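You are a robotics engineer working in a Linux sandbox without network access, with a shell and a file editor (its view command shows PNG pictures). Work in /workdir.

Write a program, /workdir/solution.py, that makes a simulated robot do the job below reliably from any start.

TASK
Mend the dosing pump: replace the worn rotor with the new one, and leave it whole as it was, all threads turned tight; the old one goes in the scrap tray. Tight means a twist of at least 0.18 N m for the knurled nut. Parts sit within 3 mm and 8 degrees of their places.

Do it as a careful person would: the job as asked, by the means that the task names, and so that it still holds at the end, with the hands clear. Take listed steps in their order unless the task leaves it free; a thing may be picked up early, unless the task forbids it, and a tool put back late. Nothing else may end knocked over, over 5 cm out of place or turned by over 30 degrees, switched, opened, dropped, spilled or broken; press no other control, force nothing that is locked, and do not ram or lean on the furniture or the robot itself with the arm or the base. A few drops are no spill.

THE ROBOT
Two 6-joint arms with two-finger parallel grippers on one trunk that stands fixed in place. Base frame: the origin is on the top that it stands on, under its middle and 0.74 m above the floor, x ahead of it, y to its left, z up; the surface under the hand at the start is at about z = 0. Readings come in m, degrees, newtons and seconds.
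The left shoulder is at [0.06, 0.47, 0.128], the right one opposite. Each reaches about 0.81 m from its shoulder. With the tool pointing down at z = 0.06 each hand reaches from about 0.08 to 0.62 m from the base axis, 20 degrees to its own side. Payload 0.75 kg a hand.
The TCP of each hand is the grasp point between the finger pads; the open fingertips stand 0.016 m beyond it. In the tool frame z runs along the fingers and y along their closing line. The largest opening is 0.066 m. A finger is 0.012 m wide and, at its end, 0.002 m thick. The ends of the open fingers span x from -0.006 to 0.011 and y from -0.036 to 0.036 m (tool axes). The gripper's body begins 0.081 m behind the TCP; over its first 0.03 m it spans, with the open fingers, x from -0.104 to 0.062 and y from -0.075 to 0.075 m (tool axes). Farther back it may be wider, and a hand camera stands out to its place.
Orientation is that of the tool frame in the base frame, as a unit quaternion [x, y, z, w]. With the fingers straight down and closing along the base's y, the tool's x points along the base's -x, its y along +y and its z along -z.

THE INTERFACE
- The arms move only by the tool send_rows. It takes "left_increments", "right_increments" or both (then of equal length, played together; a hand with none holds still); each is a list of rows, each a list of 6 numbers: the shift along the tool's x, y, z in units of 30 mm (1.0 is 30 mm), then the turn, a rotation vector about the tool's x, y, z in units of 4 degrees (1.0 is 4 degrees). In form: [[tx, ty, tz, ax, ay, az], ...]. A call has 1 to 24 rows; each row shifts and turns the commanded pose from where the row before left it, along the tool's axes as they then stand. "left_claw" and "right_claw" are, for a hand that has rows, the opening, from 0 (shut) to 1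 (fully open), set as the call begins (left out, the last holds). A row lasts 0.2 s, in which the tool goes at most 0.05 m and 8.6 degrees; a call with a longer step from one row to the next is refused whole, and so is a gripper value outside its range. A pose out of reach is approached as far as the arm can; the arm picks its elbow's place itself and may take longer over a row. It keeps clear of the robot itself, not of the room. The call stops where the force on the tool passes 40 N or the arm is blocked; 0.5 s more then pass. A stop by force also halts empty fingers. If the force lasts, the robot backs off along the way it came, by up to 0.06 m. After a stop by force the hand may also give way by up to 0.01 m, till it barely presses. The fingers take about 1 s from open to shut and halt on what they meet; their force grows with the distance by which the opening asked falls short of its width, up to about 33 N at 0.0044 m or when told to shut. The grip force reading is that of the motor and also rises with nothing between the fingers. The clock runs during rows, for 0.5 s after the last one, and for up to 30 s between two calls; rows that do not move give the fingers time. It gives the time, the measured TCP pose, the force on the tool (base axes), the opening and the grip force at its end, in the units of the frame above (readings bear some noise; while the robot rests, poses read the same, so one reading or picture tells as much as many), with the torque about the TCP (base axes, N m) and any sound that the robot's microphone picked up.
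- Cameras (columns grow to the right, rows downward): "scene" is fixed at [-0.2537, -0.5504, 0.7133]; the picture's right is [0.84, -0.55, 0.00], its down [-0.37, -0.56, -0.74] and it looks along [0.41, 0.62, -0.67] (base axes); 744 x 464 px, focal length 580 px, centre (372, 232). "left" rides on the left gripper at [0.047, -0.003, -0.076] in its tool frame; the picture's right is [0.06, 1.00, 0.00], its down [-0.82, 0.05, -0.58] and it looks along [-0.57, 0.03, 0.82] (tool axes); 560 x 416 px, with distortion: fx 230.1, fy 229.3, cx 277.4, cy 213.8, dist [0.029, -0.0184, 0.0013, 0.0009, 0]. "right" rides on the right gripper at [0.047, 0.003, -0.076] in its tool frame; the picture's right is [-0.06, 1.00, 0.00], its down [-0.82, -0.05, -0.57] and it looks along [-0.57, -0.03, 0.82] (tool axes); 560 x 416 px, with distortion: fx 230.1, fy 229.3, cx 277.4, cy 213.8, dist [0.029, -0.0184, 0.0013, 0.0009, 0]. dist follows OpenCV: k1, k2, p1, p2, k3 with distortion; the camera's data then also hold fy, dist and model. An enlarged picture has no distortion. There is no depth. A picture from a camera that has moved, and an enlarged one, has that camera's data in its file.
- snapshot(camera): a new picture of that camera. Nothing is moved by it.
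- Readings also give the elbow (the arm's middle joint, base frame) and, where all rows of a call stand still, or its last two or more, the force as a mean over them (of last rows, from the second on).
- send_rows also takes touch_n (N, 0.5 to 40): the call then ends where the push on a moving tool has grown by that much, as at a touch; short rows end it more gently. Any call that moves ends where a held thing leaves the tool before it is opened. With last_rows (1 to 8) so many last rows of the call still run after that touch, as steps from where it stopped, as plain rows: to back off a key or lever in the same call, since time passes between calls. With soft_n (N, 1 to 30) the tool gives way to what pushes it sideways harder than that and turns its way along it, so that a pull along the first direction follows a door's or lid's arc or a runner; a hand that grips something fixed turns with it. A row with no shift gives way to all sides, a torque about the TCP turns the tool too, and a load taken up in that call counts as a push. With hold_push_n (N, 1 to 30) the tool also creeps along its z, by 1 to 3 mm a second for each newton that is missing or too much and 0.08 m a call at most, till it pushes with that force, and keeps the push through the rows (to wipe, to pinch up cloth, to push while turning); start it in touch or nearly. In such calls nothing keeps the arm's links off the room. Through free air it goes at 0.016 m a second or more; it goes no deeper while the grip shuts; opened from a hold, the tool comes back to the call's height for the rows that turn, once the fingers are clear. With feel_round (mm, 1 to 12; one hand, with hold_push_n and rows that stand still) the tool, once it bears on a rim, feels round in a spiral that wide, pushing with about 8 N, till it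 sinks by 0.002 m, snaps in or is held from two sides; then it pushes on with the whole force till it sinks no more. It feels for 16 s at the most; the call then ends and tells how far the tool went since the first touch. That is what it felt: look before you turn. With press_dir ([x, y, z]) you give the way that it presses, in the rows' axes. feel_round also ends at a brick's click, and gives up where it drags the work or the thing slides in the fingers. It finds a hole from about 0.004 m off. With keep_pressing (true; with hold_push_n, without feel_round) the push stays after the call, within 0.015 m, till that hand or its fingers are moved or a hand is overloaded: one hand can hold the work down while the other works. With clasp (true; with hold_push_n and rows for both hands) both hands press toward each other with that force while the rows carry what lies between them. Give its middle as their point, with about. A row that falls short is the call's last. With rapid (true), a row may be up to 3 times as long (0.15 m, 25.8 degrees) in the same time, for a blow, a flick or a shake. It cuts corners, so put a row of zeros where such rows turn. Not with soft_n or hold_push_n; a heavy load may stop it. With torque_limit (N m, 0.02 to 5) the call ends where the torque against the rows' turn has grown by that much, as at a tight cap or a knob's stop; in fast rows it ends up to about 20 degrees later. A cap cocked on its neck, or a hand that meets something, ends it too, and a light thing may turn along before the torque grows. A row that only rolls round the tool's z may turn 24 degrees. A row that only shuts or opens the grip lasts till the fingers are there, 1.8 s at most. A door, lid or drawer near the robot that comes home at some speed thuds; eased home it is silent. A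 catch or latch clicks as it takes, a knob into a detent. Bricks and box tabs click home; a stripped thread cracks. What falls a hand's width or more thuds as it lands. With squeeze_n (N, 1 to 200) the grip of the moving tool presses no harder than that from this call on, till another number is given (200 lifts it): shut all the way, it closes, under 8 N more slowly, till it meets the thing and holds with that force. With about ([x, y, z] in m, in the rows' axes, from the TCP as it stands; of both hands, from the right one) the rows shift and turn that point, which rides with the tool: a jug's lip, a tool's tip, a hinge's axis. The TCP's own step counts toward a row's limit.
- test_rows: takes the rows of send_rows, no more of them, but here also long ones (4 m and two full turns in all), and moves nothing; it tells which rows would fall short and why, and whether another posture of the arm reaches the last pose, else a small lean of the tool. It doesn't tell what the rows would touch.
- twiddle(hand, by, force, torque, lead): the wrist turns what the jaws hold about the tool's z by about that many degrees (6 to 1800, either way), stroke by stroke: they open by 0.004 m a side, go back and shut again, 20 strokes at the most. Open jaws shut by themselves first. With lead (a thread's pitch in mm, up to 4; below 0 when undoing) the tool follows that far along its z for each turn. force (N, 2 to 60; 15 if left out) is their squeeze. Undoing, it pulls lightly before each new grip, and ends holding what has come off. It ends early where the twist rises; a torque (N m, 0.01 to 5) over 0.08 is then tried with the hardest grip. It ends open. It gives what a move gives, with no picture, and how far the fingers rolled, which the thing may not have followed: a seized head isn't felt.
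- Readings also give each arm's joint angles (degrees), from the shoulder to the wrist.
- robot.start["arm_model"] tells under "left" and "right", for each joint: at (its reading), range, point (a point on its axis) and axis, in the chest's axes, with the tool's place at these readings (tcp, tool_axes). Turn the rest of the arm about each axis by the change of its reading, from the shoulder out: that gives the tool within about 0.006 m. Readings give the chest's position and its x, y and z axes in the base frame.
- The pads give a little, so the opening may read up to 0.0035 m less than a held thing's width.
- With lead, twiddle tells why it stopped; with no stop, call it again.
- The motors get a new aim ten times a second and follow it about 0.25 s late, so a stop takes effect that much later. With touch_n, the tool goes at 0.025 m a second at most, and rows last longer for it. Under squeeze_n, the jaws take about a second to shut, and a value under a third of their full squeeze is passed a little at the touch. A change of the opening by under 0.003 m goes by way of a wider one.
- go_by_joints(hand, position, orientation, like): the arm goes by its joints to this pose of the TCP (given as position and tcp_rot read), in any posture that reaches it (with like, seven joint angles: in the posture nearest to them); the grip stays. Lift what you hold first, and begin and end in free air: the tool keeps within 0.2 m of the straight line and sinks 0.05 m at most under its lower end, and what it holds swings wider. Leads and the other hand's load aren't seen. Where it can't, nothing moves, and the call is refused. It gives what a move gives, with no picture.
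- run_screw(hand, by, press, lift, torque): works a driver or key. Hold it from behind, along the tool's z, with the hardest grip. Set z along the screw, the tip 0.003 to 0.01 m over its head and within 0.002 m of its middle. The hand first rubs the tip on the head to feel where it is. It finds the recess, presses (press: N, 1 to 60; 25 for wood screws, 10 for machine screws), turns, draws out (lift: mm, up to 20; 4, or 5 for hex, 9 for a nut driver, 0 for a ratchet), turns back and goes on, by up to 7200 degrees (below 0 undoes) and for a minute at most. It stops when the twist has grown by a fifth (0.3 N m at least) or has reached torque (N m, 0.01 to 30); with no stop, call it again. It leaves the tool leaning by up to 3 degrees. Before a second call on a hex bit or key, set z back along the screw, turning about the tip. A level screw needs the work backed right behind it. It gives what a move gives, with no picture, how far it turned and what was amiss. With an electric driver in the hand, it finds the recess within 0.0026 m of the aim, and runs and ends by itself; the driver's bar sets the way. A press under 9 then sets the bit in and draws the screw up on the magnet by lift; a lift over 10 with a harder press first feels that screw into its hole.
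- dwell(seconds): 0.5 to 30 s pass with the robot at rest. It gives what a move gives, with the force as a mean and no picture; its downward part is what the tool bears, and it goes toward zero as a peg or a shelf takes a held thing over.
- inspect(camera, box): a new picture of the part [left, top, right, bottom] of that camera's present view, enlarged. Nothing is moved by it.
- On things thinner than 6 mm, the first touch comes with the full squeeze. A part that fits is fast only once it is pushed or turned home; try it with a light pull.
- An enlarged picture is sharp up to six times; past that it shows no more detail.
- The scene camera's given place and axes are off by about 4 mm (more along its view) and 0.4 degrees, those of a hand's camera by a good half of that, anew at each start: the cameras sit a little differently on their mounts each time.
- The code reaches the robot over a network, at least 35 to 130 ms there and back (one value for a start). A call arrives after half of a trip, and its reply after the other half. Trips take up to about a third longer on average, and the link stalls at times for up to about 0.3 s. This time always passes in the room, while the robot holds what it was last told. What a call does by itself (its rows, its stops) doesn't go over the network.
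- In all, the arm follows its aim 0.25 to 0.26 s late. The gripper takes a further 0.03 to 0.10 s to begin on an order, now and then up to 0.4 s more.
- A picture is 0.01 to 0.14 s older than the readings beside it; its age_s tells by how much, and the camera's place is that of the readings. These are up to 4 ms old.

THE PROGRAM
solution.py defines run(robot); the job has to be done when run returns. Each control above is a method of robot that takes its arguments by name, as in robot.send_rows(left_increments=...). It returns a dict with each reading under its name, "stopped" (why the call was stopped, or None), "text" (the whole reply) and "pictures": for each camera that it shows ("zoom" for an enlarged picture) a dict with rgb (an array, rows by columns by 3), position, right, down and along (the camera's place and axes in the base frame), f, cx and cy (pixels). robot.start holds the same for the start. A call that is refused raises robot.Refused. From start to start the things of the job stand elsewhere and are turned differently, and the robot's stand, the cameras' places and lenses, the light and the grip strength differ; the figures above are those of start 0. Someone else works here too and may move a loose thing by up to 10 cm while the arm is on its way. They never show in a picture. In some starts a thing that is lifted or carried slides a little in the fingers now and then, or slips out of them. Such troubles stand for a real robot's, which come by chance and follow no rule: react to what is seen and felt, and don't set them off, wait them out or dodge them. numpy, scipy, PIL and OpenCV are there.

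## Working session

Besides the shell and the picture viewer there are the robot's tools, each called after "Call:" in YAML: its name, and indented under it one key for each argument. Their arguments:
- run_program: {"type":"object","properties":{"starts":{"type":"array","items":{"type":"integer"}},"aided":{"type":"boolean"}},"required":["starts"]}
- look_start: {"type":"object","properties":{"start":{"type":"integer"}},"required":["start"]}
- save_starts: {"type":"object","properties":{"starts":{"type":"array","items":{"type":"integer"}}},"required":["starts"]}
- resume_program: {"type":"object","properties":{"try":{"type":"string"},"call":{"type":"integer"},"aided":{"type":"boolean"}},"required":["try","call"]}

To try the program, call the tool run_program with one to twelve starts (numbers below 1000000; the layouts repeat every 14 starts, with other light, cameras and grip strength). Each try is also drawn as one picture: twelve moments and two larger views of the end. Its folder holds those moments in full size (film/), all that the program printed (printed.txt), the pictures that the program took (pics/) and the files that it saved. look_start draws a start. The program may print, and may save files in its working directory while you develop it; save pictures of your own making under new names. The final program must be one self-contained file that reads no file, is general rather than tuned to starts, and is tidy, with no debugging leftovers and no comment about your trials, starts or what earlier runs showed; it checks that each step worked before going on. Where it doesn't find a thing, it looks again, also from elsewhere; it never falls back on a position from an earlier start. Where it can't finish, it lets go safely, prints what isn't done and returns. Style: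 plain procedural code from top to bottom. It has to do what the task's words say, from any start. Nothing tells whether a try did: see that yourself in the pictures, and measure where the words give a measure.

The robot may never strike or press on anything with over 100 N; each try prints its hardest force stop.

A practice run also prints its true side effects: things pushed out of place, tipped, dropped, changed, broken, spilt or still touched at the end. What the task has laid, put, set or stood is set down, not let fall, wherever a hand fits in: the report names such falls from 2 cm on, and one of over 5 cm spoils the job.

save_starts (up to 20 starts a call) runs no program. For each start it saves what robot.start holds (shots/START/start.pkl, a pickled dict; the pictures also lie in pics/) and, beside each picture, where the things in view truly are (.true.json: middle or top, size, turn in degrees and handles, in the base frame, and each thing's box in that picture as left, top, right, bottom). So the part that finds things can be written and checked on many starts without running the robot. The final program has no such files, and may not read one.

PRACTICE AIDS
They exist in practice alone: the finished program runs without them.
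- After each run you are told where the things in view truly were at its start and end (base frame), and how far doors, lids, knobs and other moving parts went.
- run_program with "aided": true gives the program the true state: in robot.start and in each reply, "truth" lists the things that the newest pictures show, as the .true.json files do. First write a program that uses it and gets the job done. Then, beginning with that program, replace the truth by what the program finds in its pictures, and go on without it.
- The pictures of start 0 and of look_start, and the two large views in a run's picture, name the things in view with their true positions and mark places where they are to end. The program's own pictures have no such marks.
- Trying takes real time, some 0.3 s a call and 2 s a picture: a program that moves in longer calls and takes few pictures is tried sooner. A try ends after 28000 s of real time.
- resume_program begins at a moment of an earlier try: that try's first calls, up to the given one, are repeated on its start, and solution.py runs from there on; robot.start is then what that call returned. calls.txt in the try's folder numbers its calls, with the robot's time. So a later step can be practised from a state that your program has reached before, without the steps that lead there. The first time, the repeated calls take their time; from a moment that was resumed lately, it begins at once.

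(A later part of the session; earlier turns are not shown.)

```bash
cd /workdir; cat dev/p2_vision.py
```

```text
# ---------------------------------------------------------------- seeing

def prepared(shot, pose):
    """A picture with its camera's pose and its edge maps."""
    rgb = shot['rgb'].astype(np.float32)
    fine = np.sqrt(cv2.GaussianBlur(rgb, (0, 0), 0.9) + 4)
    rough = cv2.GaussianBlur(fine, (0, 0), 1.2)
    gx, gy = cv2.Sobel(rough, -1, 1, 0) / 8, cv2.Sobel(rough, -1, 0, 1) / 8
    strength = (gx * gx + gy * gy).sum(2) + 0.09 ** 2
    grain = np.dstack([(gx * gx - gy * gy).sum(2) / strength, 2 * (gx * gy).sum(2) / strength])
    return Record(rgb=rgb, pose=pose, f=shot['f'], centre=np.array([shot['cx'], shot['cy']]) - 0.5,
                  size=np.array(rgb.shape[1::-1]), hiders=[], grain=cv2.GaussianBlur(grain, (0, 0), 1),
                  gx=cv2.Sobel(fine, -1, 1, 0) / 8, gy=cv2.Sobel(fine, -1, 0, 1) / 8)


def pixels(pic, points):
    seen = apply(inv(pic.pose), points)
    return seen[..., :2] / np.maximum(seen[..., 2:], 1) * pic.f + pic.centre


def on_level(pic, uv, z):
    """Where the rays through these pixels meet the level z."""
    rays = np.c_[(uv - pic.centre) / pic.f, np.ones(len(uv))] @ pic.pose[:3, :3].T
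    return pic.pose[:3, 3] + rays * ((z - pic.pose[2, 3]) / np.minimum(rays[:, 2:], -1e-3))


def sample(image, uv, beyond=0):
    return cv2.remap(image, uv.astype(np.float32), None, cv2.INTER_LINEAR, borderValue=beyond)


def hidden(solids, eye, points):
    """Which points have one of the solids between them and the eye."""
    points = points + 0.5 * (eye - points) / norm(eye - points, axis=1, keepdims=True)
    covered = np.zeros(len(points), bool)
    for planes in solids:
        start = points @ planes[:, :3].T + planes[:, 3] + 0.1
        slope = planes[:, :3] @ eye + planes[:, 3] + 0.1 - start
        crossing = -start / np.where(np.abs(slope) < 1e-9, 1e-9, slope)
        enter = np.where(slope < 0, crossing, 0).max(1).clip(0, None)
        covered |= enter < np.where(slope >= 0, crossing, 1).min(1).clip(None, 1)
    return covered


def outline(pic, shape, pose, step=4):
    """Points on a model's edges that should show in the picture, their normals in it, and their share of all."""
    eye = pic.pose[:3, 3]
    facing = np.einsum('ijk,ik->ij', shape.normals, apply(inv(pose), eye) - shape.ends[:, 0]) >= 0
    sharp = (shape.normals[:, 0] * shape.normals[:, 1]).sum(1) < 0.6
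    ends = apply(pose, shape.ends[(facing[:, 0] != facing[:, 1]) | (facing.all(1) & sharp)])
    along = np.diff(pixels(pic, ends), axis=1)[:, 0]
    length = norm(along, axis=1).clip(1e-6, 2000)
    marks = np.arange(step / 2, length.sum(), step)
    k = np.searchsorted(np.cumsum(length), marks)
    points = ends[k, 1] + (ends[k, 0] - ends[k, 1]) * ((np.cumsum(length)[k] - marks) / length[k])[:, None]
    uv = pixels(pic, points)
    bare = ~hidden(placed(shape.opaque, pose), eye, points)
    shown = bare & ((uv > 3) & (uv < pic.size - 4)).all(1)
    shown[shown] = ~hidden(pic.hiders, eye, points[shown])
    along = along[k[shown]]
    return points[shown], along[:, ::-1] * [-1, 1] / norm(along, axis=1, keepdims=True), shown.sum() / max(bare.sum(), 1)


def nearest_edges(pic, uv, normals, reach):
    """Offset along each normal to the likeliest edge, and how clear that edge is (0 to 1)."""
    steps = np.arange(-reach, reach + 0.01, 0.5)
    n = normals[:, None]
    t = n[..., ::-1] * [1, -1]
    lines = [uv[:, None] + n * steps[:, None] + t * aside for aside in (-1.5, 0, 1.5)]
    gx, gy = (sum(sample(g, line) for line in lines) / 3 for g in (pic.gx, pic.gy))
    edge = (norm(gx * n[..., :1] + gy * n[..., 1:], axis=2) - 1.5 * norm(gx * t[..., :1] + gy * t[..., 1:], axis=2))
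    before, here, after = edge[:, :-2], edge[:, 1:-1], edge[:, 2:]
    peak = np.where((here >= before) & (here > after), here.clip(0), 0)
    best = (peak / (peak + 0.3) * np.exp(-1.4 * (steps[1:-1] / reach) ** 2)).argmax(1)
    k = np.arange(len(uv)), best
    between = (before[k] - after[k]) / np.minimum(before[k] - 2 * here[k] + after[k], -1e-6)
    return steps[best + 1] + 0.25 * between.clip(-1, 1), peak[k] ** 2 / (peak[k] ** 2 + 0.01)


def spread(shift, lift, tilt, yaw):
    """Covariance of a pose in its own axes, from mm and degrees."""
    return np.diag(np.r_[shift, shift, lift, np.radians([tilt, tilt, yaw])] ** 2)


def fit(pic, shape, guess, doubt):
    """Refine a pose till the model's edges lie on the picture's. The score is the share of them that do."""
    pose, prior = guess, inv(doubt)
    for reach in (8, 6, 4, 3, 2, 2):
        points, normals, share = outline(pic, shape, pose)
        if len(points) < 25:
            return Record(pose=guess, doubt=doubt, score=0, share=0)
        offset, clear = nearest_edges(pic, pixels(pic, points), normals, reach)
        seen = apply(inv(pic.pose), points)
        pull = np.c_[normals, -(normals * seen[:, :2]).sum(1) / seen[:, 2]] * (pic.f / seen[:, 2:])
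        pull = pull @ (inv(pic.pose) @ pose)[:3, :3]
        slope = np.c_[pull, np.cross(apply(inv(pose), points), pull)]
        step, away = np.zeros(6), untwist(inv(guess) @ pose)
        for _ in range(6):
            weight = clear / (1 + ((offset - slope @ step) / (0.25 * reach)) ** 2) ** 2 / 4
            certainty = slope.T @ (slope * weight[:, None]) + prior
            step = np.linalg.solve(certainty, slope.T @ (weight * offset) - prior @ away)
        pose = pose @ twist(step)
    return Record(pose=pose, doubt=inv(certainty), score=np.mean(clear * (np.abs(offset - slope @ step) < 1)), share=share)


def slide(pic, shape, guess, shifts):
    """The shift of a pose (in base axes) at which its edges agree best with the picture."""
    points, normals, _ = outline(pic, shape, guess, 7)
    if len(points) < 12:
        return 0, guess
    grain = sample(pic.grain, pixels(pic, points + shifts[:, None]))
    wanted = np.c_[normals[:, 0] ** 2 - normals[:, 1] ** 2, 2 * normals[:, 0] * normals[:, 1]]
    scores = np.einsum('ijk,jk->i', grain, wanted) / len(points)
    return scores.max(), at(*shifts[scores.argmax()]) @ guess


def search(pic, shape, guesses, reach, doubt, keep=3):
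    """Best fit from several guesses, each of which may be off by `reach` mm on the level."""
    hiders = [planes for planes in pic.hiders if hidden([planes], pic.pose[:3, 3], surroundings(shape, guesses[0], reach)).any()]
    pic = Record(**{**vars(pic), 'hiders': hiders})
    step = max(2.5 * norm(guesses[0][:3, 3] - pic.pose[:3, 3]) / pic.f, reach / 30)
    tries = sorted((slide(pic, shape, guess, grid(reach, step)) for guess in guesses), key=lambda t: -t[0])
    starts = [guesses[0]] + [pose for _, pose in tries[:keep]]
    return max((fit(pic, shape, pose, doubt) for pose in starts), key=lambda found: found.score * min(found.share / 0.3, 1))


def surroundings(shape, pose, reach):
    """Points that fill the space in and round a model."""
    low, high = shape.corners.min(0) - [reach, reach, 0], shape.corners.max(0) + [reach, reach, 0]
    return apply(pose, filled(low, high, max(high - low) / 14))


def tint_map(pic, thing):
    """How strongly each pixel has the thing's tint; no number where the thing would be hidden."""
    tint = cv2.GaussianBlur(thing.tint(np.log(pic.rgb + 8)).astype(np.float32), (0, 0), 1)
    uv = np.dstack(np.meshgrid(*[np.arange(1.5, n, 4) for n in pic.size]))
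    behind = hidden(pic.hiders, pic.pose[:3, 3], on_level(pic, uv.reshape(-1, 2), thing.probes[0][:, 2].mean() + 2))
    tint[cv2.resize(behind.reshape(uv.shape[:2]).astype(np.uint8), tint.shape[::-1]) > 0] = np.nan
    return tint


def contrast(pic, tint, thing, spots, yaw):
    """For the thing at each spot, by how much the tint at each inner probe passes that at the outer one."""
    inside, outside = (sample(tint, pixels(pic, apply(at(yaw=yaw), p) + spots[:, None]), np.nan) for p in thing.probes)
    return np.tanh(inside - outside)


def has_tint(pic, tint, thing, pose):
    seen = contrast(pic, tint, thing, pose[None, :3, 3], yaw_of(pose))
    return np.isfinite(seen).sum() > 3 and np.nanmedian(seen) > 0.3


def likely_places(pic, tint, thing, middle, reach):
    """Up to four places round `middle` where the picture shows the thing's tint in the thing's form."""
    spots, scored = middle + grid(reach, max(thing.step, reach / 88)), []
    for yaw in np.arange(0, thing.symmetry, np.degrees(thing.step / norm(thing.probes[0][:, :2], axis=1).max())):
        score = np.nan_to_num(contrast(pic, tint, thing, spots, yaw)).mean(1)
        scored += [(score[k], at(*spots[k], yaw)) for k in np.argsort(-score)[:60]]
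    scored.sort(key=lambda t: -t[0])
    places = []
    for score, pose in scored:
        if len(places) < 4 and score > max(0.25, 0.7 * scored[0][0]) and all(gap(pose, p) > 5 * thing.step for p in places):
            places.append(pose)
    return places


def camera_pose(shot):
    return from_axes(np.array(shot['position']) * 1000, [shot['right'], shot['down'], shot['along']])
```

```bash
cd /workdir; cat dev/p3_arm.py
```

```text
# ---------------------------------------------------------------- the arms

JOINTS = [0, 1, 3, 4, 5, 6]
DEAD_BAND = np.radians([0.18, 0.85, 0.3, 0.12, 0.22, 0.18])
FULL_OPENING, FULL_SQUEEZE, LIGHT_SQUEEZE = 66, 200, 14
WRIST_RANGE = 145


def new_hand(cell, name):
    """A hand's state. Its error is six joint offsets and a shift; its pose is where the tool truly is."""
    start = cell.robot.start
    arm, chest = start['arm_model'][name], np.array(start['chest position'])
    axes = np.array(arm['axis'])[JOINTS]
    hand = Record(cell=cell, name=name, zero=np.radians(arm['at'])[JOINTS], limits=np.radians(arm['range'])[JOINTS],
                  points=(np.array(arm['point'])[JOINTS] + chest) * 1000, axes=axes / norm(axes, axis=1, keepdims=True),
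                  tool=from_axes((arm['tcp'] + chest) * 1000, arm['tool_axes']),
                  error=np.zeros(9), doubt=np.diag(np.r_[np.radians([3] * 6), 8, 8, 8] ** 2),
                  measured_at=None, part=None, grip=None)
    note(hand, start)
    hand.aim = hand.q
    hand.foot = at(*hand.points[0, :2])
    hand.parking = choose_parking(hand)
    hand.lens = prepared(start['pictures'][name], None)
    hand.mount = inv(hand.pose) @ camera_pose(start['pictures'][name])
    return hand


def forward(hand, q):
    """Tool pose, Jacobian and the joints' places at these joint angles."""
    pose, axes, points = np.eye(4), [], []
    for axis, point, angle in zip(hand.axes, hand.points, q - hand.zero):
        axes.append(pose[:3, :3] @ axis)
        points.append(apply(pose, point))
        link = twist(np.r_[point, axis * angle])
        link[:3, 3] -= link[:3, :3] @ point
        pose = pose @ link
    pose = pose @ hand.tool
    return pose, np.vstack([np.cross(axes, pose[:3, 3] - np.array(points)).T, np.transpose(axes)]), points


def solve(hand, pose, q):
    """Joint angles near q for this pose, or None."""
    scale = np.r_[[1 / 300] * 3, 1, 1, 1]
    for _ in range(25):
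        here, slope, _ = forward(hand, q)
        miss = np.r_[pose[:3, 3] - here[:3, 3], untwist(pose @ inv(here))[3:]] * scale
        if norm(miss) < 1e-5:
            return q
        step = np.linalg.lstsq(slope * scale[:, None], miss, rcond=1e-4)[0]
        q = q + step * min(1, 0.4 / np.abs(step).max())
    return None


def note(hand, reply):
    """Take over the readings of a reply."""
    pose = twist(np.r_[np.array(reply[hand.name + '_position']) * 1000,
                       Rotation.from_quat(reply[hand.name + '_tcp_rot']).as_rotvec()])
    q = np.radians(reply[hand.name + '_joint angles'])[JOINTS]
    finer = solve(hand, pose, q)
    hand.q = q if finer is None else finer
    hand.pose = tool_pose(hand, hand.q)
    hand.opening = reply[hand.name + '_opening'] * 1000
    hand.twist = reply[hand.name + '_moment'][2]


def tool_pose(hand, q):
    """Where the tool truly is at these readings."""
    return at(*hand.error[6:]) @ forward(hand, q + hand.error[:6])[0]


def bearing(hand, pose):
    """The direction from an arm's foot to a pose; at this yaw, the wrist is in the middle of its range."""
    return np.degrees(np.arctan2(*(pose[:2, 3] - hand.foot[:2, 3])[::-1]))


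def posture(hand, pose, near=None):
    """The readings at which the tool truly has this pose, or None if it is out of reach."""
    if near is None:
        way = bearing(hand, pose)
        turns = np.array([way - bearing(hand, hand.tool), (yaw_of(pose) - way + 180) % 360 - 180]) * np.sign(hand.axes[[0, 5], 2])
        near = np.radians([np.degrees(hand.zero[0]) + turns[0], 15, 85, 0, 80, turns[1]])
    q = solve(hand, at(*-hand.error[6:]) @ pose, near + hand.error[:6])
    if q is None:
        return None
    q = (q - hand.error[:6] + np.pi) % (2 * np.pi) - np.pi
    spare = np.radians([3, 3, 12, 3, 3, 3])
    return q if (q > hand.limits[:, 0] + spare).all() and (q < hand.limits[:, 1] - spare).all() else None


def send(hand, rows, **options):
    """Play rows and tell whether they were stopped. Raises Trouble if the held part has left the fingers."""
    reply = hand.cell.robot.send_rows(**{hand.name + '_increments': np.array(rows, float).tolist()}, **options)
    note(hand, reply)
    if reply['stopped']:
        hand.aim = hand.q
    if hand.part is not None and hand.opening < 0.5 * hand.grip.width:
        part = let_go(hand)
        part.lost = True
        raise Trouble(f'the {part.name} has left the fingers')
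    return bool(reply['stopped'])


def let_go(hand, on=None):
    part, hand.part = hand.part, None
    set_pose(part, pose_of(part), on)
    return part


def rows_between(hand, aims):
    poses = [forward(hand, q)[0] for q in aims]
    return [untwist(inv(a) @ b) / np.r_[[30] * 3, [np.radians(4)] * 3] for a, b in zip(poses, poses[1:])]


def drive(hand, path, **options):
    """Play a list of joint readings, and tell whether it was stopped.

    Friction holds each joint anywhere within a dead band round its aim. So each aim leads by that
    band, on the side that the joint moves to.
    """
    for first in range(0, len(path), 24):
        was, slack = hand.q, np.clip(hand.aim - hand.q, -DEAD_BAND, DEAD_BAND)
        aims = [was + slack]
        for q in path[first:first + 24]:
            slack = np.where(np.abs(q - was) > np.radians(0.04), DEAD_BAND * np.sign(q - was), slack)
            aims.append(q + slack)
            was = q
        if send(hand, rows_between(hand, aims), **options):
            return True
        hand.aim = hand.q + np.clip(aims[-1] - hand.q, -DEAD_BAND, DEAD_BAND)
    return False


def line(hand, start, goal, step):
    """Joint readings along a straight line from the readings `start` to the goal, or None."""
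    end = posture(hand, goal)
    if end is None:
        return None
    origin, turn = tool_pose(hand, start)[:3, 3], np.degrees(np.abs(end - start))
    count = int(max(norm(goal[:3, 3] - origin) / step, turn[5] / 7, (turn[0] + turn[5]) / 6.5, turn[3:5].sum() / 4)) + 1
    path = []
    for share in np.arange(1, count + 1) / count:
        near = start + share * (end - start)
        pose = tool_pose(hand, near)
        pose[:3, 3] = origin + share * (goal[:3, 3] - origin)
        q = posture(hand, pose, near)
        path.append(near if q is None else q)
    return path


def move(hand, goal, step=22, **options):
    """Go straight to the goal in rows of `step` mm, and tell whether the hand was stopped."""
    path = line(hand, hand.q, goal, step)
    if path is None:
        raise Trouble(f'a pose is out of the reach of the {hand.name} hand')
    return drive(hand, path, **options)


def settle(hand, goal, within=0.8, tries=4):
    """Nudge the tool till it stands at the goal."""
    for _ in range(tries):
        miss = untwist(inv(goal) @ hand.pose)
        if norm(miss[:2]) < within and abs(miss[2]) < 1 + within and np.degrees(norm(miss[3:])) < 0.4 + within:
            return
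        move(hand, goal, step=8)


def set_claw(hand, width, squeeze=FULL_SQUEEZE, then=()):
    """Set the fingers, with the aim back where the hand stands lest the joints creep on; then play more rows."""
    rows = rows_between(hand, [hand.aim, hand.q]) + [[0] * 6] * (2 if width and len(then) else 4) + list(then)
    hand.aim = hand.q
    return send(hand, rows, squeeze_n=squeeze, **{hand.name + '_claw': float(min(width / FULL_OPENING, 1))})


def wrist_angle(hand):
    """The wrist's roll in degrees, clockwise as seen from above."""
    return -np.degrees(hand.q[5]) * np.sign(hand.axes[5, 2])


def roll(hand, degrees, width=None, squeeze=FULL_SQUEEZE):
    """Turn the wrist alone, after setting the fingers if a width is given. Gives how far it turned."""
    before, count = wrist_angle(hand), int(abs(degrees) / 22) + 1
    rows = [[0, 0, 0, 0, 0, degrees / count / 4]] * count
    send(hand, rows) if width is None else set_claw(hand, width, squeeze, rows)
    hand.aim = np.r_[hand.aim[:5], hand.q[5]]
    return wrist_angle(hand) - before


def arm_solids(hand):
    """Rough solids round an arm as it stands."""
    ball = lathe([(30, -40), (50, 0), (30, 40)], sides=8)
    joints = forward(hand, hand.q + hand.error[:6])[2]
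    links = [np.vstack([joints[a] + ball, joints[b] + ball]) for a, b in ((1, 2), (2, 4))]
    return planes_of(links + [apply(hand.pose, part) for part in GRIPPER_BODY + finger_corners(hand.opening, 75, 5)])


def fixed_solids(cell):
    return TRUNK + planes_of([apply(hand.foot, ARM_FOOT) for hand in cell.hands])


# ---------------------------------------------------------------- getting about

def obstacles(cell, but=()):
    return fixed_solids(cell) + [s for t in known(cell, but) for s in placed(t.shape.bulk, pose_of(t))]


def clearance(solids, tool, opening, margin, load=None):
    """The room to spare round a gripper at this pose, if its fingers and load are to keep `margin`."""
    slim = [side for back in range(0, 70, 6) for side in finger_corners(opening, back)]
    if load is not None:
        slim.append(apply(load.pose, surroundings(load.shape, at(), 0)))
    return min(room(solids, apply(tool, np.vstack(slim))).min() - margin,
               room(solids, apply(tool, np.vstack(GRIPPER_BODY))).min() - 12)


def raised(pose, z):
    return at(z=max(z - pose[2, 3], 0)) @ pose


def choose_parking(hand):
    """A resting pose at which the arm hides little of the bench from the scene camera."""
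    bench, eye = filled([-100, -350, 0], [350, 350, 0], 40), hand.cell.scene.pose[:3, 3]
    costs = []
    for reach, outward in ((220, 0), (260, 25), (300, 50)):
        pose = hand.foot @ at(yaw=outward * np.sign(hand.foot[1, 3])) @ at(reach, 0, 300) @ DOWN
        arm = Record(**{**vars(hand), 'q': posture(hand, pose), 'pose': pose})
        costs.append((hidden(arm_solids(arm), eye, bench).mean() + outward / 1000, pose))
    return min(costs, key=lambda cost: cost[0])[1]


def travel(hand, goal):
    """Go up, across and down to the goal, by the lowest way that is clear. The other hand makes way first."""
    for other in hand.cell.hands:
        if other is not hand and gap(other.pose, other.parking) > 80 and gap(goal, hand.parking) > 80:
            travel(other, other.parking)
    solids, routes = obstacles(hand.cell, [hand.part]), []
    for z in (60, 85, 110, 135, 150, 165, 200, 250, 300):
        up = raised(hand.pose, z)
        start = posture(hand, up, hand.q) if z > hand.pose[2, 3] else hand.q
        path = None if start is None else line(hand, start, raised(goal, z), 20)
        if path is not None:
            spare = min(clearance(solids, tool_pose(hand, q), hand.opening, 12, hand.part) for q in path)
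            routes.append((round(spare), -z))
            if spare > 0:
                break
    if not routes:
        raise Trouble(f'a pose is out of the reach of the {hand.name} hand')
    z = -max(routes)[1]
    for pose, step in ((raised(hand.pose, z), 12), (raised(goal, z), 22), (goal, 12)):
        if norm(untwist(inv(pose) @ hand.pose) * [1, 1, 1, 57, 57, 57]) > 4 and move(hand, pose, step):
            raise Trouble(f'the {hand.name} hand was stopped on its way')
```

```bash
cd /workdir; cat dev/p4_find.py
```

```text
# ---------------------------------------------------------------- finding things

def look(cell, hand, points, thing=None, margin=12):
    """An enlarged picture of these points from a hand's camera, or with no hand from the scene camera.

    It comes with the solids that may hide the thing looked for.
    """
    lens = cell.scene if hand is None else Record(**{**vars(hand.lens), 'pose': hand.pose @ hand.mount})
    uv = pixels(lens, points).clip(0, lens.size)
    half = lens.size / 2 * np.clip(((np.ptp(uv, axis=0) + 2 * margin) / lens.size).max(), 1 / 5, 1)
    middle = ((uv.min(0) + uv.max(0)) / 2).clip(half, lens.size - half)
    reply = cell.robot.inspect(camera='scene' if hand is None else hand.name,
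                               box=[int(round(v)) for v in (*(middle - half), *(middle + half))])
    pic = prepared(reply['pictures']['zoom'], lens.pose)
    pic.hiders = fixed_solids(cell) + [s for t in known(cell, [thing]) for s in placed(t.shape.opaque, pose_of(t))]
    for arm in cell.hands:
        pic.hiders += placed(planes_of(finger_corners(arm.opening, 75, 1)), arm.pose) if arm is hand else arm_solids(arm)
    return pic


def measure_scene(cell):
    """Set the scene camera's place right by the foot of the robot's own trunk."""
    pic = look(cell, None, TRUNK_FOOT.corners, margin=25)
    pic.hiders = [s for hand in cell.hands for s in arm_solids(hand)]
    found = search(pic, TRUNK_FOOT, [at()], 35, spread(10, 0.1, 0.1, 0.1))
    if found.score > 0.5 and found.share > 0.5:
        cell.scene.pose = at(*-found.pose[:2, 3]) @ cell.scene.pose


def measure_mount(hand):
    """Find where the camera sits on the hand from the outline of the fingers."""
    fingers = finger_corners(hand.opening, 30)
    shape = model(loops=[corners[list(edge)] for corners in fingers for edge in ((0, 1), (1, 2), (0, 4), (2, 6))])
    pic = look(hand.cell, hand, apply(hand.pose, np.vstack(finger_corners(hand.opening, 15))), margin=15)
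    pic.hiders = []
    found = search(pic, shape, [hand.pose @ at(z=z) for z in (0, -5, -2.5, 2.5, 5)], 8, spread(4, 4, 0.15, 0.25))
    if found.score > 0.6:
        hand.mount = inv(found.pose) @ pic.pose
    return found.score > 0.6


def measure_hand(hand, nudged=0.05):
    """Correct the hand's error, and the place of a pump that may have been nudged so far, from a picture of the pump.

    Gives whether the pump was found, or None if too little of it is in view to tell.
    """
    pump, tool, first = hand.cell.pump, hand.pose, hand.measured_at is None
    drift = np.radians(0.06) + (0 if first else 0.004 * np.abs(hand.q - hand.measured_at))
    doubt = hand.doubt + np.diag(np.r_[drift * np.ones(6), 0.3, 0.3, 0.3] ** 2)
    slope = np.c_[forward(hand, hand.q + hand.error[:6])[1], np.eye(6, 3)]
    slope[:3] += np.cross(slope[3:].T, pump.pose[:3, 3] - tool[:3, 3]).T
    slope = -np.kron(np.eye(2), pump.pose[:3, :3].T) @ slope
    own, pump_doubt = slope @ doubt @ slope.T, spread(nudged, 0, 0, nudged)
    pic = look(hand.cell, hand, corners_of(pump), pump, 40 if first else 8)
    if first:
        guesses = [pump.pose @ at(z=70) @ tipped(a, b) @ at(z=-70, yaw=yaw)
                   for a in (-5, -2, 2, 5) for b in (-5, -2, 2, 5) for yaw in (-6, -2, 2, 6)]
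        found = search(pic, pump.shape, guesses, 45, spread(20, 20, 4, 4), keep=8)
        turned = fit(pic, pump.shape, found.pose @ at(yaw=180), spread(20, 20, 4, 4))
        if turned.score > found.score and all(arm.measured_at is None for arm in hand.cell.hands):
            pump.pose = pump.pose @ at(yaw=180)
            return measure_hand(hand)
    elif outline(pic, pump.shape, pump.pose)[2] < 0.3:
        return None
    else:
        found = search(pic, pump.shape, [pump.pose], 8, own + pump_doubt, keep=1)
    if found.score < 0.4:
        return False
    slid = pump_doubt @ inv(own + pump_doubt) @ untwist(inv(pump.pose) @ found.pose)
    pump.pose = pump.pose @ at(slid[0], slid[1], 0, np.degrees(slid[5]))
    for _ in range(4):
        miss = untwist(inv(pump.pose) @ hand.pose @ inv(tool) @ found.pose)
        hand.error = hand.error + doubt @ slope.T @ np.linalg.solve(own, miss)
        hand.pose = tool_pose(hand, hand.q)
    gain = doubt @ slope.T @ inv(own + pump_doubt)
    hand.doubt = doubt - gain @ (own + pump_doubt - found.doubt) @ gain.T
    hand.measured_at = hand.q
    return True


def calibrate(hand):
    """Before its first work, a hand looks at its own fingers and at the pump."""
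    if hand.measured_at is not None:
        return
    pump, side, mounted = hand.cell.pump, np.sign(hand.foot[1, 3]), False
    set_claw(hand, FULL_OPENING)
    for x, y in ((-10, 0), (-10, 50), (-10, 100), (30, 70), (-10, 140), (20, 180)):
        view = at(max(pump.pose[0, 3] + x, 110), pump.pose[1, 3] + side * y, 215) @ DOWN
        if gap(view, hand.foot) < 505:
            travel(hand, view)
            mounted = mounted or measure_mount(hand)
            if mounted and measure_hand(hand):
                return
    pump.lost = True
    raise Trouble(f'the {hand.name} hand does not see the pump')


def nearest_hand(cell, pose):
    return min(cell.hands, key=lambda hand: gap(hand.foot, pose))


def lookouts(cell, middle, reach):
    """Yields the cameras (a hand, or None for the scene camera) as the hands go to places to look from."""
    yield None
    for x, y, yaw in ((0, 0.2, 0), (0, -0.2, 0), (0, 0.6, 0), (0, -0.6, 0), (0.3, 0.4, -45), (0.3, -0.4, 45), (-0.3, 0, 0)):
        spot = middle[:2] + reach * np.array([x, y])
        view = at(max(spot[0], 110 if abs(spot[1]) < 150 else 40), spot[1], 300 if reach > 200 else 200, yaw) @ DOWN
        hand = nearest_hand(cell, view)
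        if posture(hand, view) is not None:
            if cell.pump.pose is not None:
                calibrate(hand)
            travel(hand, view)
            yield hand
            yield None


def fit_near(cell, hand, thing, place, reach):
    """Fit a standing thing near a place in an enlarged picture."""
    doubt = spread(20, 20, 4, 5) if hand is not None and hand.measured_at is None else spread(10, 2, 0.6, 5)
    pic = look(cell, hand, apply(place, thing.shape.corners), thing, reach)
    return search(pic, thing.shape, [place @ at(yaw=yaw) for yaw in thing.turns], reach, doubt, keep=4)


def find(cell, thing, middle=(110, 0), reach=450):
    """Look for a thing that stands on the bench or in a tray, till it is found. Gives whether it was."""
    middle = np.r_[middle, TRAY_FLOOR / 2 if thing.grips else 0]
    space = middle + block(reach, reach, [0, thing.shape.corners[:, 2].max()])
    for hand in lookouts(cell, middle, reach):
        pic = look(cell, hand, space, thing)
        tint = tint_map(pic, thing)
        finds = [fit_near(cell, hand, thing, place, 3 * thing.step) for place in likely_places(pic, tint, thing, middle, reach)]
        finds = [found for found in finds
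                 if found.score > thing.enough and found.share > 0.4 and has_tint(pic, tint, thing, found.pose)]
        if finds:
            best = max(finds, key=lambda found: found.score)
            if hand is not None and hand.measured_at is None:
                travel(hand, hand.parking)
                truer = fit_near(cell, None, thing, levelled(best.pose, 0), 32)
                best = truer if truer.score > 0.8 * thing.enough and truer.share > 0.3 else best
            set_pose(thing, levelled(best.pose, floor_at(cell, best.pose) if thing.grips else 0), None)
            thing.lost = False
            return True
    return False


def find_again(cell, thing):
    """Look for a lost thing, first round the place where it was."""
    near, was = pose_of(thing)[:2, 3], (thing.on, thing.pose)
    thing.on = thing.pose = None
    if not (find(cell, thing, near, 140) or find(cell, thing)):
        thing.on, thing.pose = was
        raise Trouble(f'the {thing.name} is not to be seen')


def floor_at(cell, pose):
    """The height of what a part at this place stands on."""
    for tray in (cell.scrap, cell.spares):
        if tray.pose is not None and np.abs((inv(tray.pose) @ pose)[:2, 3]).max() < tray.shape.corners.max():
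            return TRAY_FLOOR
    return 0


def sight(hand, part, reach, doubt):
    """The pose at which a hand's camera sees a part that is about where it was thought to be, or None."""
    pose = pose_of(part)
    turns = part.turns if reach > 5 or part.symmetry < 90 else [0]
    found = search(look(hand.cell, hand, corners_of(part), part, 15 + 2 * reach), part.shape,
                   [pose @ at(yaw=yaw) for yaw in turns], reach, doubt)
    return found.pose if found.score > part.enough else None


def survey(cell):
    for hand in cell.hands:
        if move(hand, hand.parking):
            raise Trouble(f'the {hand.name} hand was stopped on its way')
    measure_scene(cell)
    find(cell, cell.leaflet)
    if not find(cell, cell.pump):
        raise Trouble('the pump is not to be seen')
    find(cell, cell.spares)
    for thing in (cell.scrap, cell.new):
        if not find(cell, thing):
            raise Trouble(f'the {thing.name} is not to be seen')
```

```bash
cd /workdir; cat dev/p5_handle.py dev/p6_job.py
```

```text
# ---------------------------------------------------------------- planning

def ease(hand, part, pose, grip):
    """The room to spare, up to 10 mm, if this hand holds the part at this pose; below 0 if it cannot."""
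    cell, tool = hand.cell, pose @ grip.pose
    if gap(tool, hand.foot) > 560:
        return -np.inf
    q = posture(hand, tool)
    if q is None or abs(np.degrees(q[5])) > WRIST_RANGE or posture(hand, raised(tool, max(tool[2, 3] + 50, 150)), q) is None:
        return -np.inf
    beneath = [cell.pump] if pose[2, 3] > 2 * TRAY_FLOOR else []
    return min(clearance(obstacles(cell, [part, *beneath]), tool, grip.open, 1), 10)


def ways_to_hold(cell, part):
    """The hands and grips that can take the part where it is, or the one that holds it, the best first."""
    for hand in cell.hands:
        if hand.part is part:
            return [(hand, Record(**{**vars(hand.grip), 'pose': inv(part.pose)}))]
    pose = pose_of(part)
    ways = [(ease(hand, part, pose, grip), hand, grip) for hand in cell.hands for grip in part.grips]
    ways.sort(key=lambda way: -way[0] + 5 * way[2].rank + gap(way[1].foot, pose) / 50
              + abs((yaw_of(pose @ way[2].pose) + 180) % 360 - 180) / 90)
    return [(hand, grip) for spare, hand, grip in ways if spare > 0]


def plan(cell, part, goals, spare=0, then=lambda goal: True):
    """The first goal to which one hand can bring the part, with that hand and its grip; or None."""
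    ways = ways_to_hold(cell, part)
    for goal in goals:
        for hand, grip in ways:
            if ease(hand, part, goal, grip) > spare and then(goal):
                return hand, grip, goal
    return None


def free_spots(cell, part, near):
    """Poses with room for the part, in the spares tray or on the bench between the known things, the best first."""
    ground = [corners_of(t) for t in known(cell, cell.parts)] + [apply(hand.foot, ARM_FOOT) for hand in cell.hands]
    bench = ConvexHull(np.vstack(ground)[:, :2]).equations
    solids = obstacles(cell, [part]) + planes_of([corners_of(cell.scrap)])
    if part.symmetry < 90 and cell.cover.on is cell.pump:
        for kept in free_spots(cell, cell.cover, cell.pump.pose)[:1]:
            solids += placed(cell.cover.shape.bulk, kept)
    tall = obstacles(cell, [cell.pump, *cell.parts]) + placed(planes_of([block(60, 40, [0, 120])]), cell.pump.pose)
    base = filled([*part.shape.corners.min(0)[:2], 3], [*part.shape.corners.max(0)[:2], 3], 19)

    def inland(points):
        return -(points[:, :2] @ bench[:, :2].T + bench[:, 2]).max(1)

    def free(points):
        return np.minimum(room(solids, points), inland(points))

    spots = near[:3, 3] * [1, 1, 0] + grid(360, 10)
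    spots = spots[free(spots + [0, 0, 3]) > base[:, 1].max() + 12]
    strain = np.min([np.abs(norm(spots - hand.foot[:3, 3], axis=1) - 350).clip(130) + max(gap(hand.foot, near), 480)
                     for hand in cell.hands], axis=0)
    ample = (room(tall, spots + [0, 0, 105]).clip(0, 120) + inland(spots).clip(0, 100)
             + spots[:, 0].clip(None, 60) + norm(spots, axis=1).clip(0, 190))
    costs = norm(spots - near[:3, 3], axis=1) / 15 + (strain - ample) / 4
    scored = []
    for yaw in [yaw_of(t.pose) + turn for t in (cell.pump, cell.spares) if t.pose is not None for turn in (0, 90)]:
        spare = free((apply(at(yaw=yaw), base) + spots[:, None]).reshape(-1, 3)).reshape(len(spots), -1).min(1)
        scored += [(cost - min(by, 26), *spot[:2], yaw) for cost, by, spot in zip(costs, spare, spots) if by > 12]
    return [at(x, y, floor_at(cell, at(x, y)), yaw + turn) for _, x, y, yaw in sorted(scored)[:600] for turn in (0, 180)]


# ---------------------------------------------------------------- handling

def measure_at_pump(hand, nudged=0.05):
    if not measure_hand(hand, nudged):
        hand.cell.pump.lost = True
        raise Trouble('the pump is not where it was')


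def check_grasp(hand):
    """See how the part lies in the fingers."""
    pose = sight(hand, hand.part, 3, spread(1.5, 1.5, 3, 3))
    if pose is None:
        raise Trouble(f'the {hand.part.name} does not show between the fingers')
    set_pose(hand.part, pose, hand)


def see_standing(hand, part, reach):
    """See where a part stands on the bench or in a tray."""
    pose = sight(hand, part, reach, spread(reach / 3, 1, 0.5, reach / 2))
    if pose is None:
        part.lost = True
        raise Trouble(f'the {part.name} is not where it was')
    part.pose = levelled(pose)


def take(hand, part, grip):
    cell, fitted = hand.cell, part.on is hand.cell.pump
    calibrate(hand)
    set_claw(hand, grip.open)
    yaw = yaw_of(pose_of(part) @ grip.pose)
    for height, reach in ((55, 14), (22, 4), (0, 3)):
        goal = at(z=height) @ pose_of(part) @ grip.pose
        if part.symmetry < 90:
            goal = at(*goal[:3, 3], yaw) @ DOWN
        if height > 50:
            travel(hand, goal)
        elif move(hand, goal, step=6):
            raise Trouble(f'the hand met something on its way to the {part.name}')
        else:
            settle(hand, goal, 1.2 if height else 0.8)
        if fitted:
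            measure_at_pump(hand, 0.5)
        else:
            if height > 50:
                measure_hand(hand)
            see_standing(hand, part, reach)
    set_claw(hand, 0, LIGHT_SQUEEZE if fitted and part.symmetry < 90 else FULL_SQUEEZE)
    if abs(hand.opening - grip.width) > 4:
        raise Trouble(f'the fingers did not get hold of the {part.name}')
    hand.part, hand.grip = part, grip
    set_pose(part, pose_of(part), hand)
    if move(hand, at(z=28) @ hand.pose, step=3.5):
        raise Trouble(f'the {part.name} does not come away')
    set_claw(hand, 0)
    check_grasp(hand)


def release(hand, on=None):
    part = let_go(hand, on)
    set_claw(hand, hand.grip.open - 4)
    return part


def put_down(hand, goal):
    """Lower the held part till it stands, and let go of it."""
    part = hand.part
    travel(hand, at(z=25) @ goal @ inv(part.pose))
    measure_hand(hand)
    check_grasp(hand)
    settle(hand, at(z=9) @ goal @ inv(part.pose), 1.5, 3)
    for _ in range(3):
        move(hand, at(z=-5) @ goal @ inv(part.pose), step=1, touch_n=8)
        if pose_of(part)[2, 3] - goal[2, 3] < 2:
            break
    if pose_of(part)[2, 3] - goal[2, 3] > 5:
        raise Trouble(f'the {part.name} met something as it was set down')
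    release(hand)
    part.pose = levelled(part.pose, goal[2, 3])
    move(hand, at(z=40) @ hand.pose, step=6)
    see_standing(hand, part, 4)


def insert(hand, seat, top):
    """Bring the held part down over a shaft or studs of this height, to its seat on the pump."""
    part, pump = hand.part, hand.cell.pump

    def goal(z):
        return pump.pose @ levelled(seat, z) @ inv(part.pose)

    def height():
        return pose_of(part)[2, 3]

    travel(hand, goal(top + 25))
    measure_at_pump(hand, 0.5)
    for _ in range(5):
        move(hand, goal(top + 8), step=6)
        measure_at_pump(hand, 0.5)
        check_grasp(hand)
        if part.symmetry < 90:
            seat = at(*seat[:3, 3], yaw_of(inv(pump.pose) @ pose_of(part)))
        settle(hand, goal(top + 2.5), 0.7)
        move(hand, goal(top - 3.5), step=1.5)
        for _ in range(6):
            if height() > top - 2.2:
                move(hand, goal(height() - 0.5))
        if height() > top - 2.2:
            continue
        for _ in range(3):
            move(hand, goal(seat[2, 3] - 0.5), step=1.5)
            if height() < seat[2, 3] + 1:
                break
        check_grasp(hand)
        if height() < seat[2, 3] + 2.5:
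            release(hand, pump)
            part.pose = seat
            move(hand, at(z=25) @ hand.pose, step=6)
            return check_seated(hand, part)
    raise Trouble(f'the {part.name} does not go into its place')


def check_seated(hand, part):
    measure_at_pump(hand, 1.5)
    pose = sight(hand, part, 3, spread(1, 1.5, 2, 3))
    if pose is None or norm(pose[:3, 3] - pose_of(part)[:3, 3]) > 2.5 or tilt_of(pose) > 5:
        raise Trouble(f'the {part.name} does not sit in its place')


def bring(cell, part, goals):
    """Take the part for the first of these goals that can be reached, and give the hand and that goal.

    If no hand reaches both places, one sets the part down between them for the other.
    """
    way = plan(cell, part, goals)
    if way is None:
        def leads_on(spot):
            return any(ease(hand, part, spot, grip) > 0 and ease(hand, part, goal, grip) > 0
                       for hand in cell.hands for grip in part.grips for goal in goals[:4])

        way = plan(cell, part, free_spots(cell, part, at(cell.pump.pose[0, 3])), 0, leads_on)
        if way is None:
            raise Trouble(f'no hand can take the {part.name} to its place')
        hand, grip, spot = way
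        if hand.part is None:
            take(hand, part, grip)
        put_down(hand, spot)
        return bring(cell, part, goals)
    hand, grip, goal = way
    if hand.part is None:
        take(hand, part, grip)
    return hand, goal


# ---------------------------------------------------------------- turning the nuts

STROKE_OPENING = 36


def on_nut(hand, nut, yaw, above=0):
    return at(*(pose_of(nut) @ nut.grips[0].pose)[:3, 3] + [0, 0, above], yaw) @ DOWN


def go_to_nut(cell, nut, sense):
    """Put a hand round a nut. Gives it with the wrist angles at which its strokes begin and end."""
    hand = nearest_hand(cell, pose_of(nut))
    calibrate(hand)
    middle, solids = bearing(hand, pose_of(nut)), obstacles(cell, [part for part in cell.parts if part.on is cell.pump])
    runs = [[]]
    for angle in range(-WRIST_RANGE + 5, WRIST_RANGE, 10):
        if clearance(solids, on_nut(hand, nut, middle - angle), STROKE_OPENING, 1) > 8:
            runs[-1].append(angle)
        else:
            runs.append([])
    run = max(runs, key=len)
    if len(run) < 6:
        raise Trouble('there is no room to turn a nut')
    first, last = (run[0], run[-1])[::sense]
    set_claw(hand, STROKE_OPENING + 4)
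    if gap(hand.pose, pose_of(nut)) < 10:
        roll(hand, first - wrist_angle(hand))
    else:
        travel(hand, on_nut(hand, nut, middle - first, 40))
    measure_at_pump(hand, 0.5)
    settle(hand, on_nut(hand, nut, yaw_of(hand.pose), 22), 1.2)
    if move(hand, on_nut(hand, nut, yaw_of(hand.pose)), step=5):
        raise Trouble('the hand met something on its way to a nut')
    return hand, first, last


def centre_on(hand, nut, angle):
    """With the fingers open, turn the wrist to this angle and set the tool on the nut's axis."""
    if abs(angle - wrist_angle(hand)) > 10:
        roll(hand, angle - wrist_angle(hand), STROKE_OPENING)
    measure_at_pump(hand, 1)
    settle(hand, on_nut(hand, nut, yaw_of(hand.pose)))


def stroke(hand, nut, degrees, squeeze=None):
    """Turn the nut, after gripping it if a squeeze is given, and keep count of its height."""
    turned = roll(hand, degrees, None if squeeze is None else 0, squeeze)
    if abs(hand.opening - nut.grips[0].width) > 4:
        raise Trouble('the fingers lost hold of a nut')
    nut.pose = at(nut.pose[0, 3], 0, np.clip(nut.pose[2, 3] - turned / 360 * PITCH, NUT_SEAT, NUT_FREE))
    return abs(turned) / 360


def see_height(hand, nut):
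    pose = sight(hand, nut, 3, spread(0.4, 2, 0.5, 3))
    if pose is None:
        raise Trouble('a nut does not show on its stud')
    nut.pose = at(nut.pose[0, 3], 0, np.clip(pose[2, 3], NUT_SEAT, NUT_FREE))
    return pose[2, 3]


def unscrew(cell, nut):
    hand, first, last = go_to_nut(cell, nut, -1)
    for _ in range(3):
        turns = (NUT_FREE - nut.pose[2, 3]) / PITCH + 0.6
        while turns > 0:
            centre_on(hand, nut, first)
            turns -= max(stroke(hand, nut, last - wrist_angle(hand), FULL_SQUEEZE if nut.pose[2, 3] < NUT_SEAT + 0.3 else 10), 0.1)
        centre_on(hand, nut, (first + last) / 2)
        if see_height(hand, nut) > NUT_FREE - 1.2:
            nut.pose = levelled(nut.pose, NUT_FREE)
            return
    raise Trouble('a nut does not come up')


def tighten(cell, nut):
    """Spin the nut down in long strokes, then turn on in short steps till the wrist feels it tight."""
    hand, first, last = go_to_nut(cell, nut, 1)
    idle = []
    while nut.pose[2, 3] > NUT_SEAT + 0.8:
        centre_on(hand, nut, first)
        stroke(hand, nut, min(last - wrist_angle(hand), (nut.pose[2, 3] - NUT_SEAT - 0.7) / PITCH * 360), LIGHT_SQUEEZE)
        idle.append(hand.twist)
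    idle, turns = np.clip(np.median(idle or [0.05]), -0.05, 0.15), 0
    while turns < 3.5:
        centre_on(hand, nut, first)
        turns += stroke(hand, nut, 10, FULL_SQUEEZE)
        while wrist_angle(hand) < last - 20 and hand.twist - idle < 0.3:
            turns += max(stroke(hand, nut, 26 if hand.twist - idle < 0.08 else 8), 0.01)
        if hand.twist - idle >= 0.3:
            set_claw(hand, STROKE_OPENING)
            move(hand, at(z=25) @ hand.pose, step=6)
            nut.pose = levelled(nut.pose, NUT_SEAT)
            return check_seated(hand, nut)
    raise Trouble('a nut does not get tight')


# ---------------------------------------------------------------- the job

def set_aside(cell, part):
    if part.on is cell.pump and part.symmetry < 90 and part.pose[2, 3] < NUT_FREE:
        unscrew(cell, part)
    if part.on is not None:
        put_down(*bring(cell, part, free_spots(cell, part, pose_of(part))))


def scrap(cell, part):
    spots = [cell.scrap.pose @ at(x, y, TRAY_FLOOR, yaw) for x, y in ((0, 0), (25, 0), (-25, 0), (0, 25), (0, -25))
             for yaw in (0, 90, 180, 270)]
    put_down(*bring(cell, part, spots))


def mount(cell, part, seat, top):
    seats = [seat @ at(yaw=yaw) for yaw in range(0, 360, max(part.symmetry, 30))]
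    hand, goal = bring(cell, part, [cell.pump.pose @ s for s in seats])
    insert(hand, inv(cell.pump.pose) @ goal, top)


def take_stock(cell):
    """After a trouble: get the hands clear, and look again for whatever is lost."""
    for hand in cell.hands:
        if hand.part is None and hand.opening < STROKE_OPENING - 3:
            set_claw(hand, STROKE_OPENING)
        if hand.pose[2, 3] < 160:
            move(hand, raised(hand.pose, 160), step=6)
    for thing in cell.things:
        if thing.lost:
            find_again(cell, thing)


def persist(cell, step, *details):
    """Do a step; after a trouble, take stock and do it anew."""
    for tries in range(2):
        try:
            if tries:
                take_stock(cell)
            return step(cell, *details)
        except Trouble as trouble:
            last = trouble
    raise last


def park(cell):
    for hand in cell.hands:
        travel(hand, hand.parking)


def run(robot):
    cell = Record(robot=robot)
    cell.scene = prepared(robot.start['pictures']['scene'], camera_pose(robot.start['pictures']['scene']))
    cell.hands = [new_hand(cell, name) for name in ('left', 'right')]
    list_things(cell)
    studs = [at(nut.pose[0, 3], 0, NUT_FREE) for nut in cell.nuts]
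    try:
        persist(cell, survey)
        for part in (*cell.nuts, cell.cover):
            persist(cell, set_aside, part)
        persist(cell, scrap, cell.worn)
        persist(cell, mount, cell.new, at(z=ROTOR_SEAT), SHAFT_TOP)
        persist(cell, mount, cell.cover, at(z=COVER_SEAT), STUD_TOP)
        for nut, stud in zip(cell.nuts, studs):
            persist(cell, mount, nut, stud, STUD_TOP)
            persist(cell, tighten, nut)
        persist(cell, park)
    except Trouble as trouble:
        print('Not done:', trouble)
```

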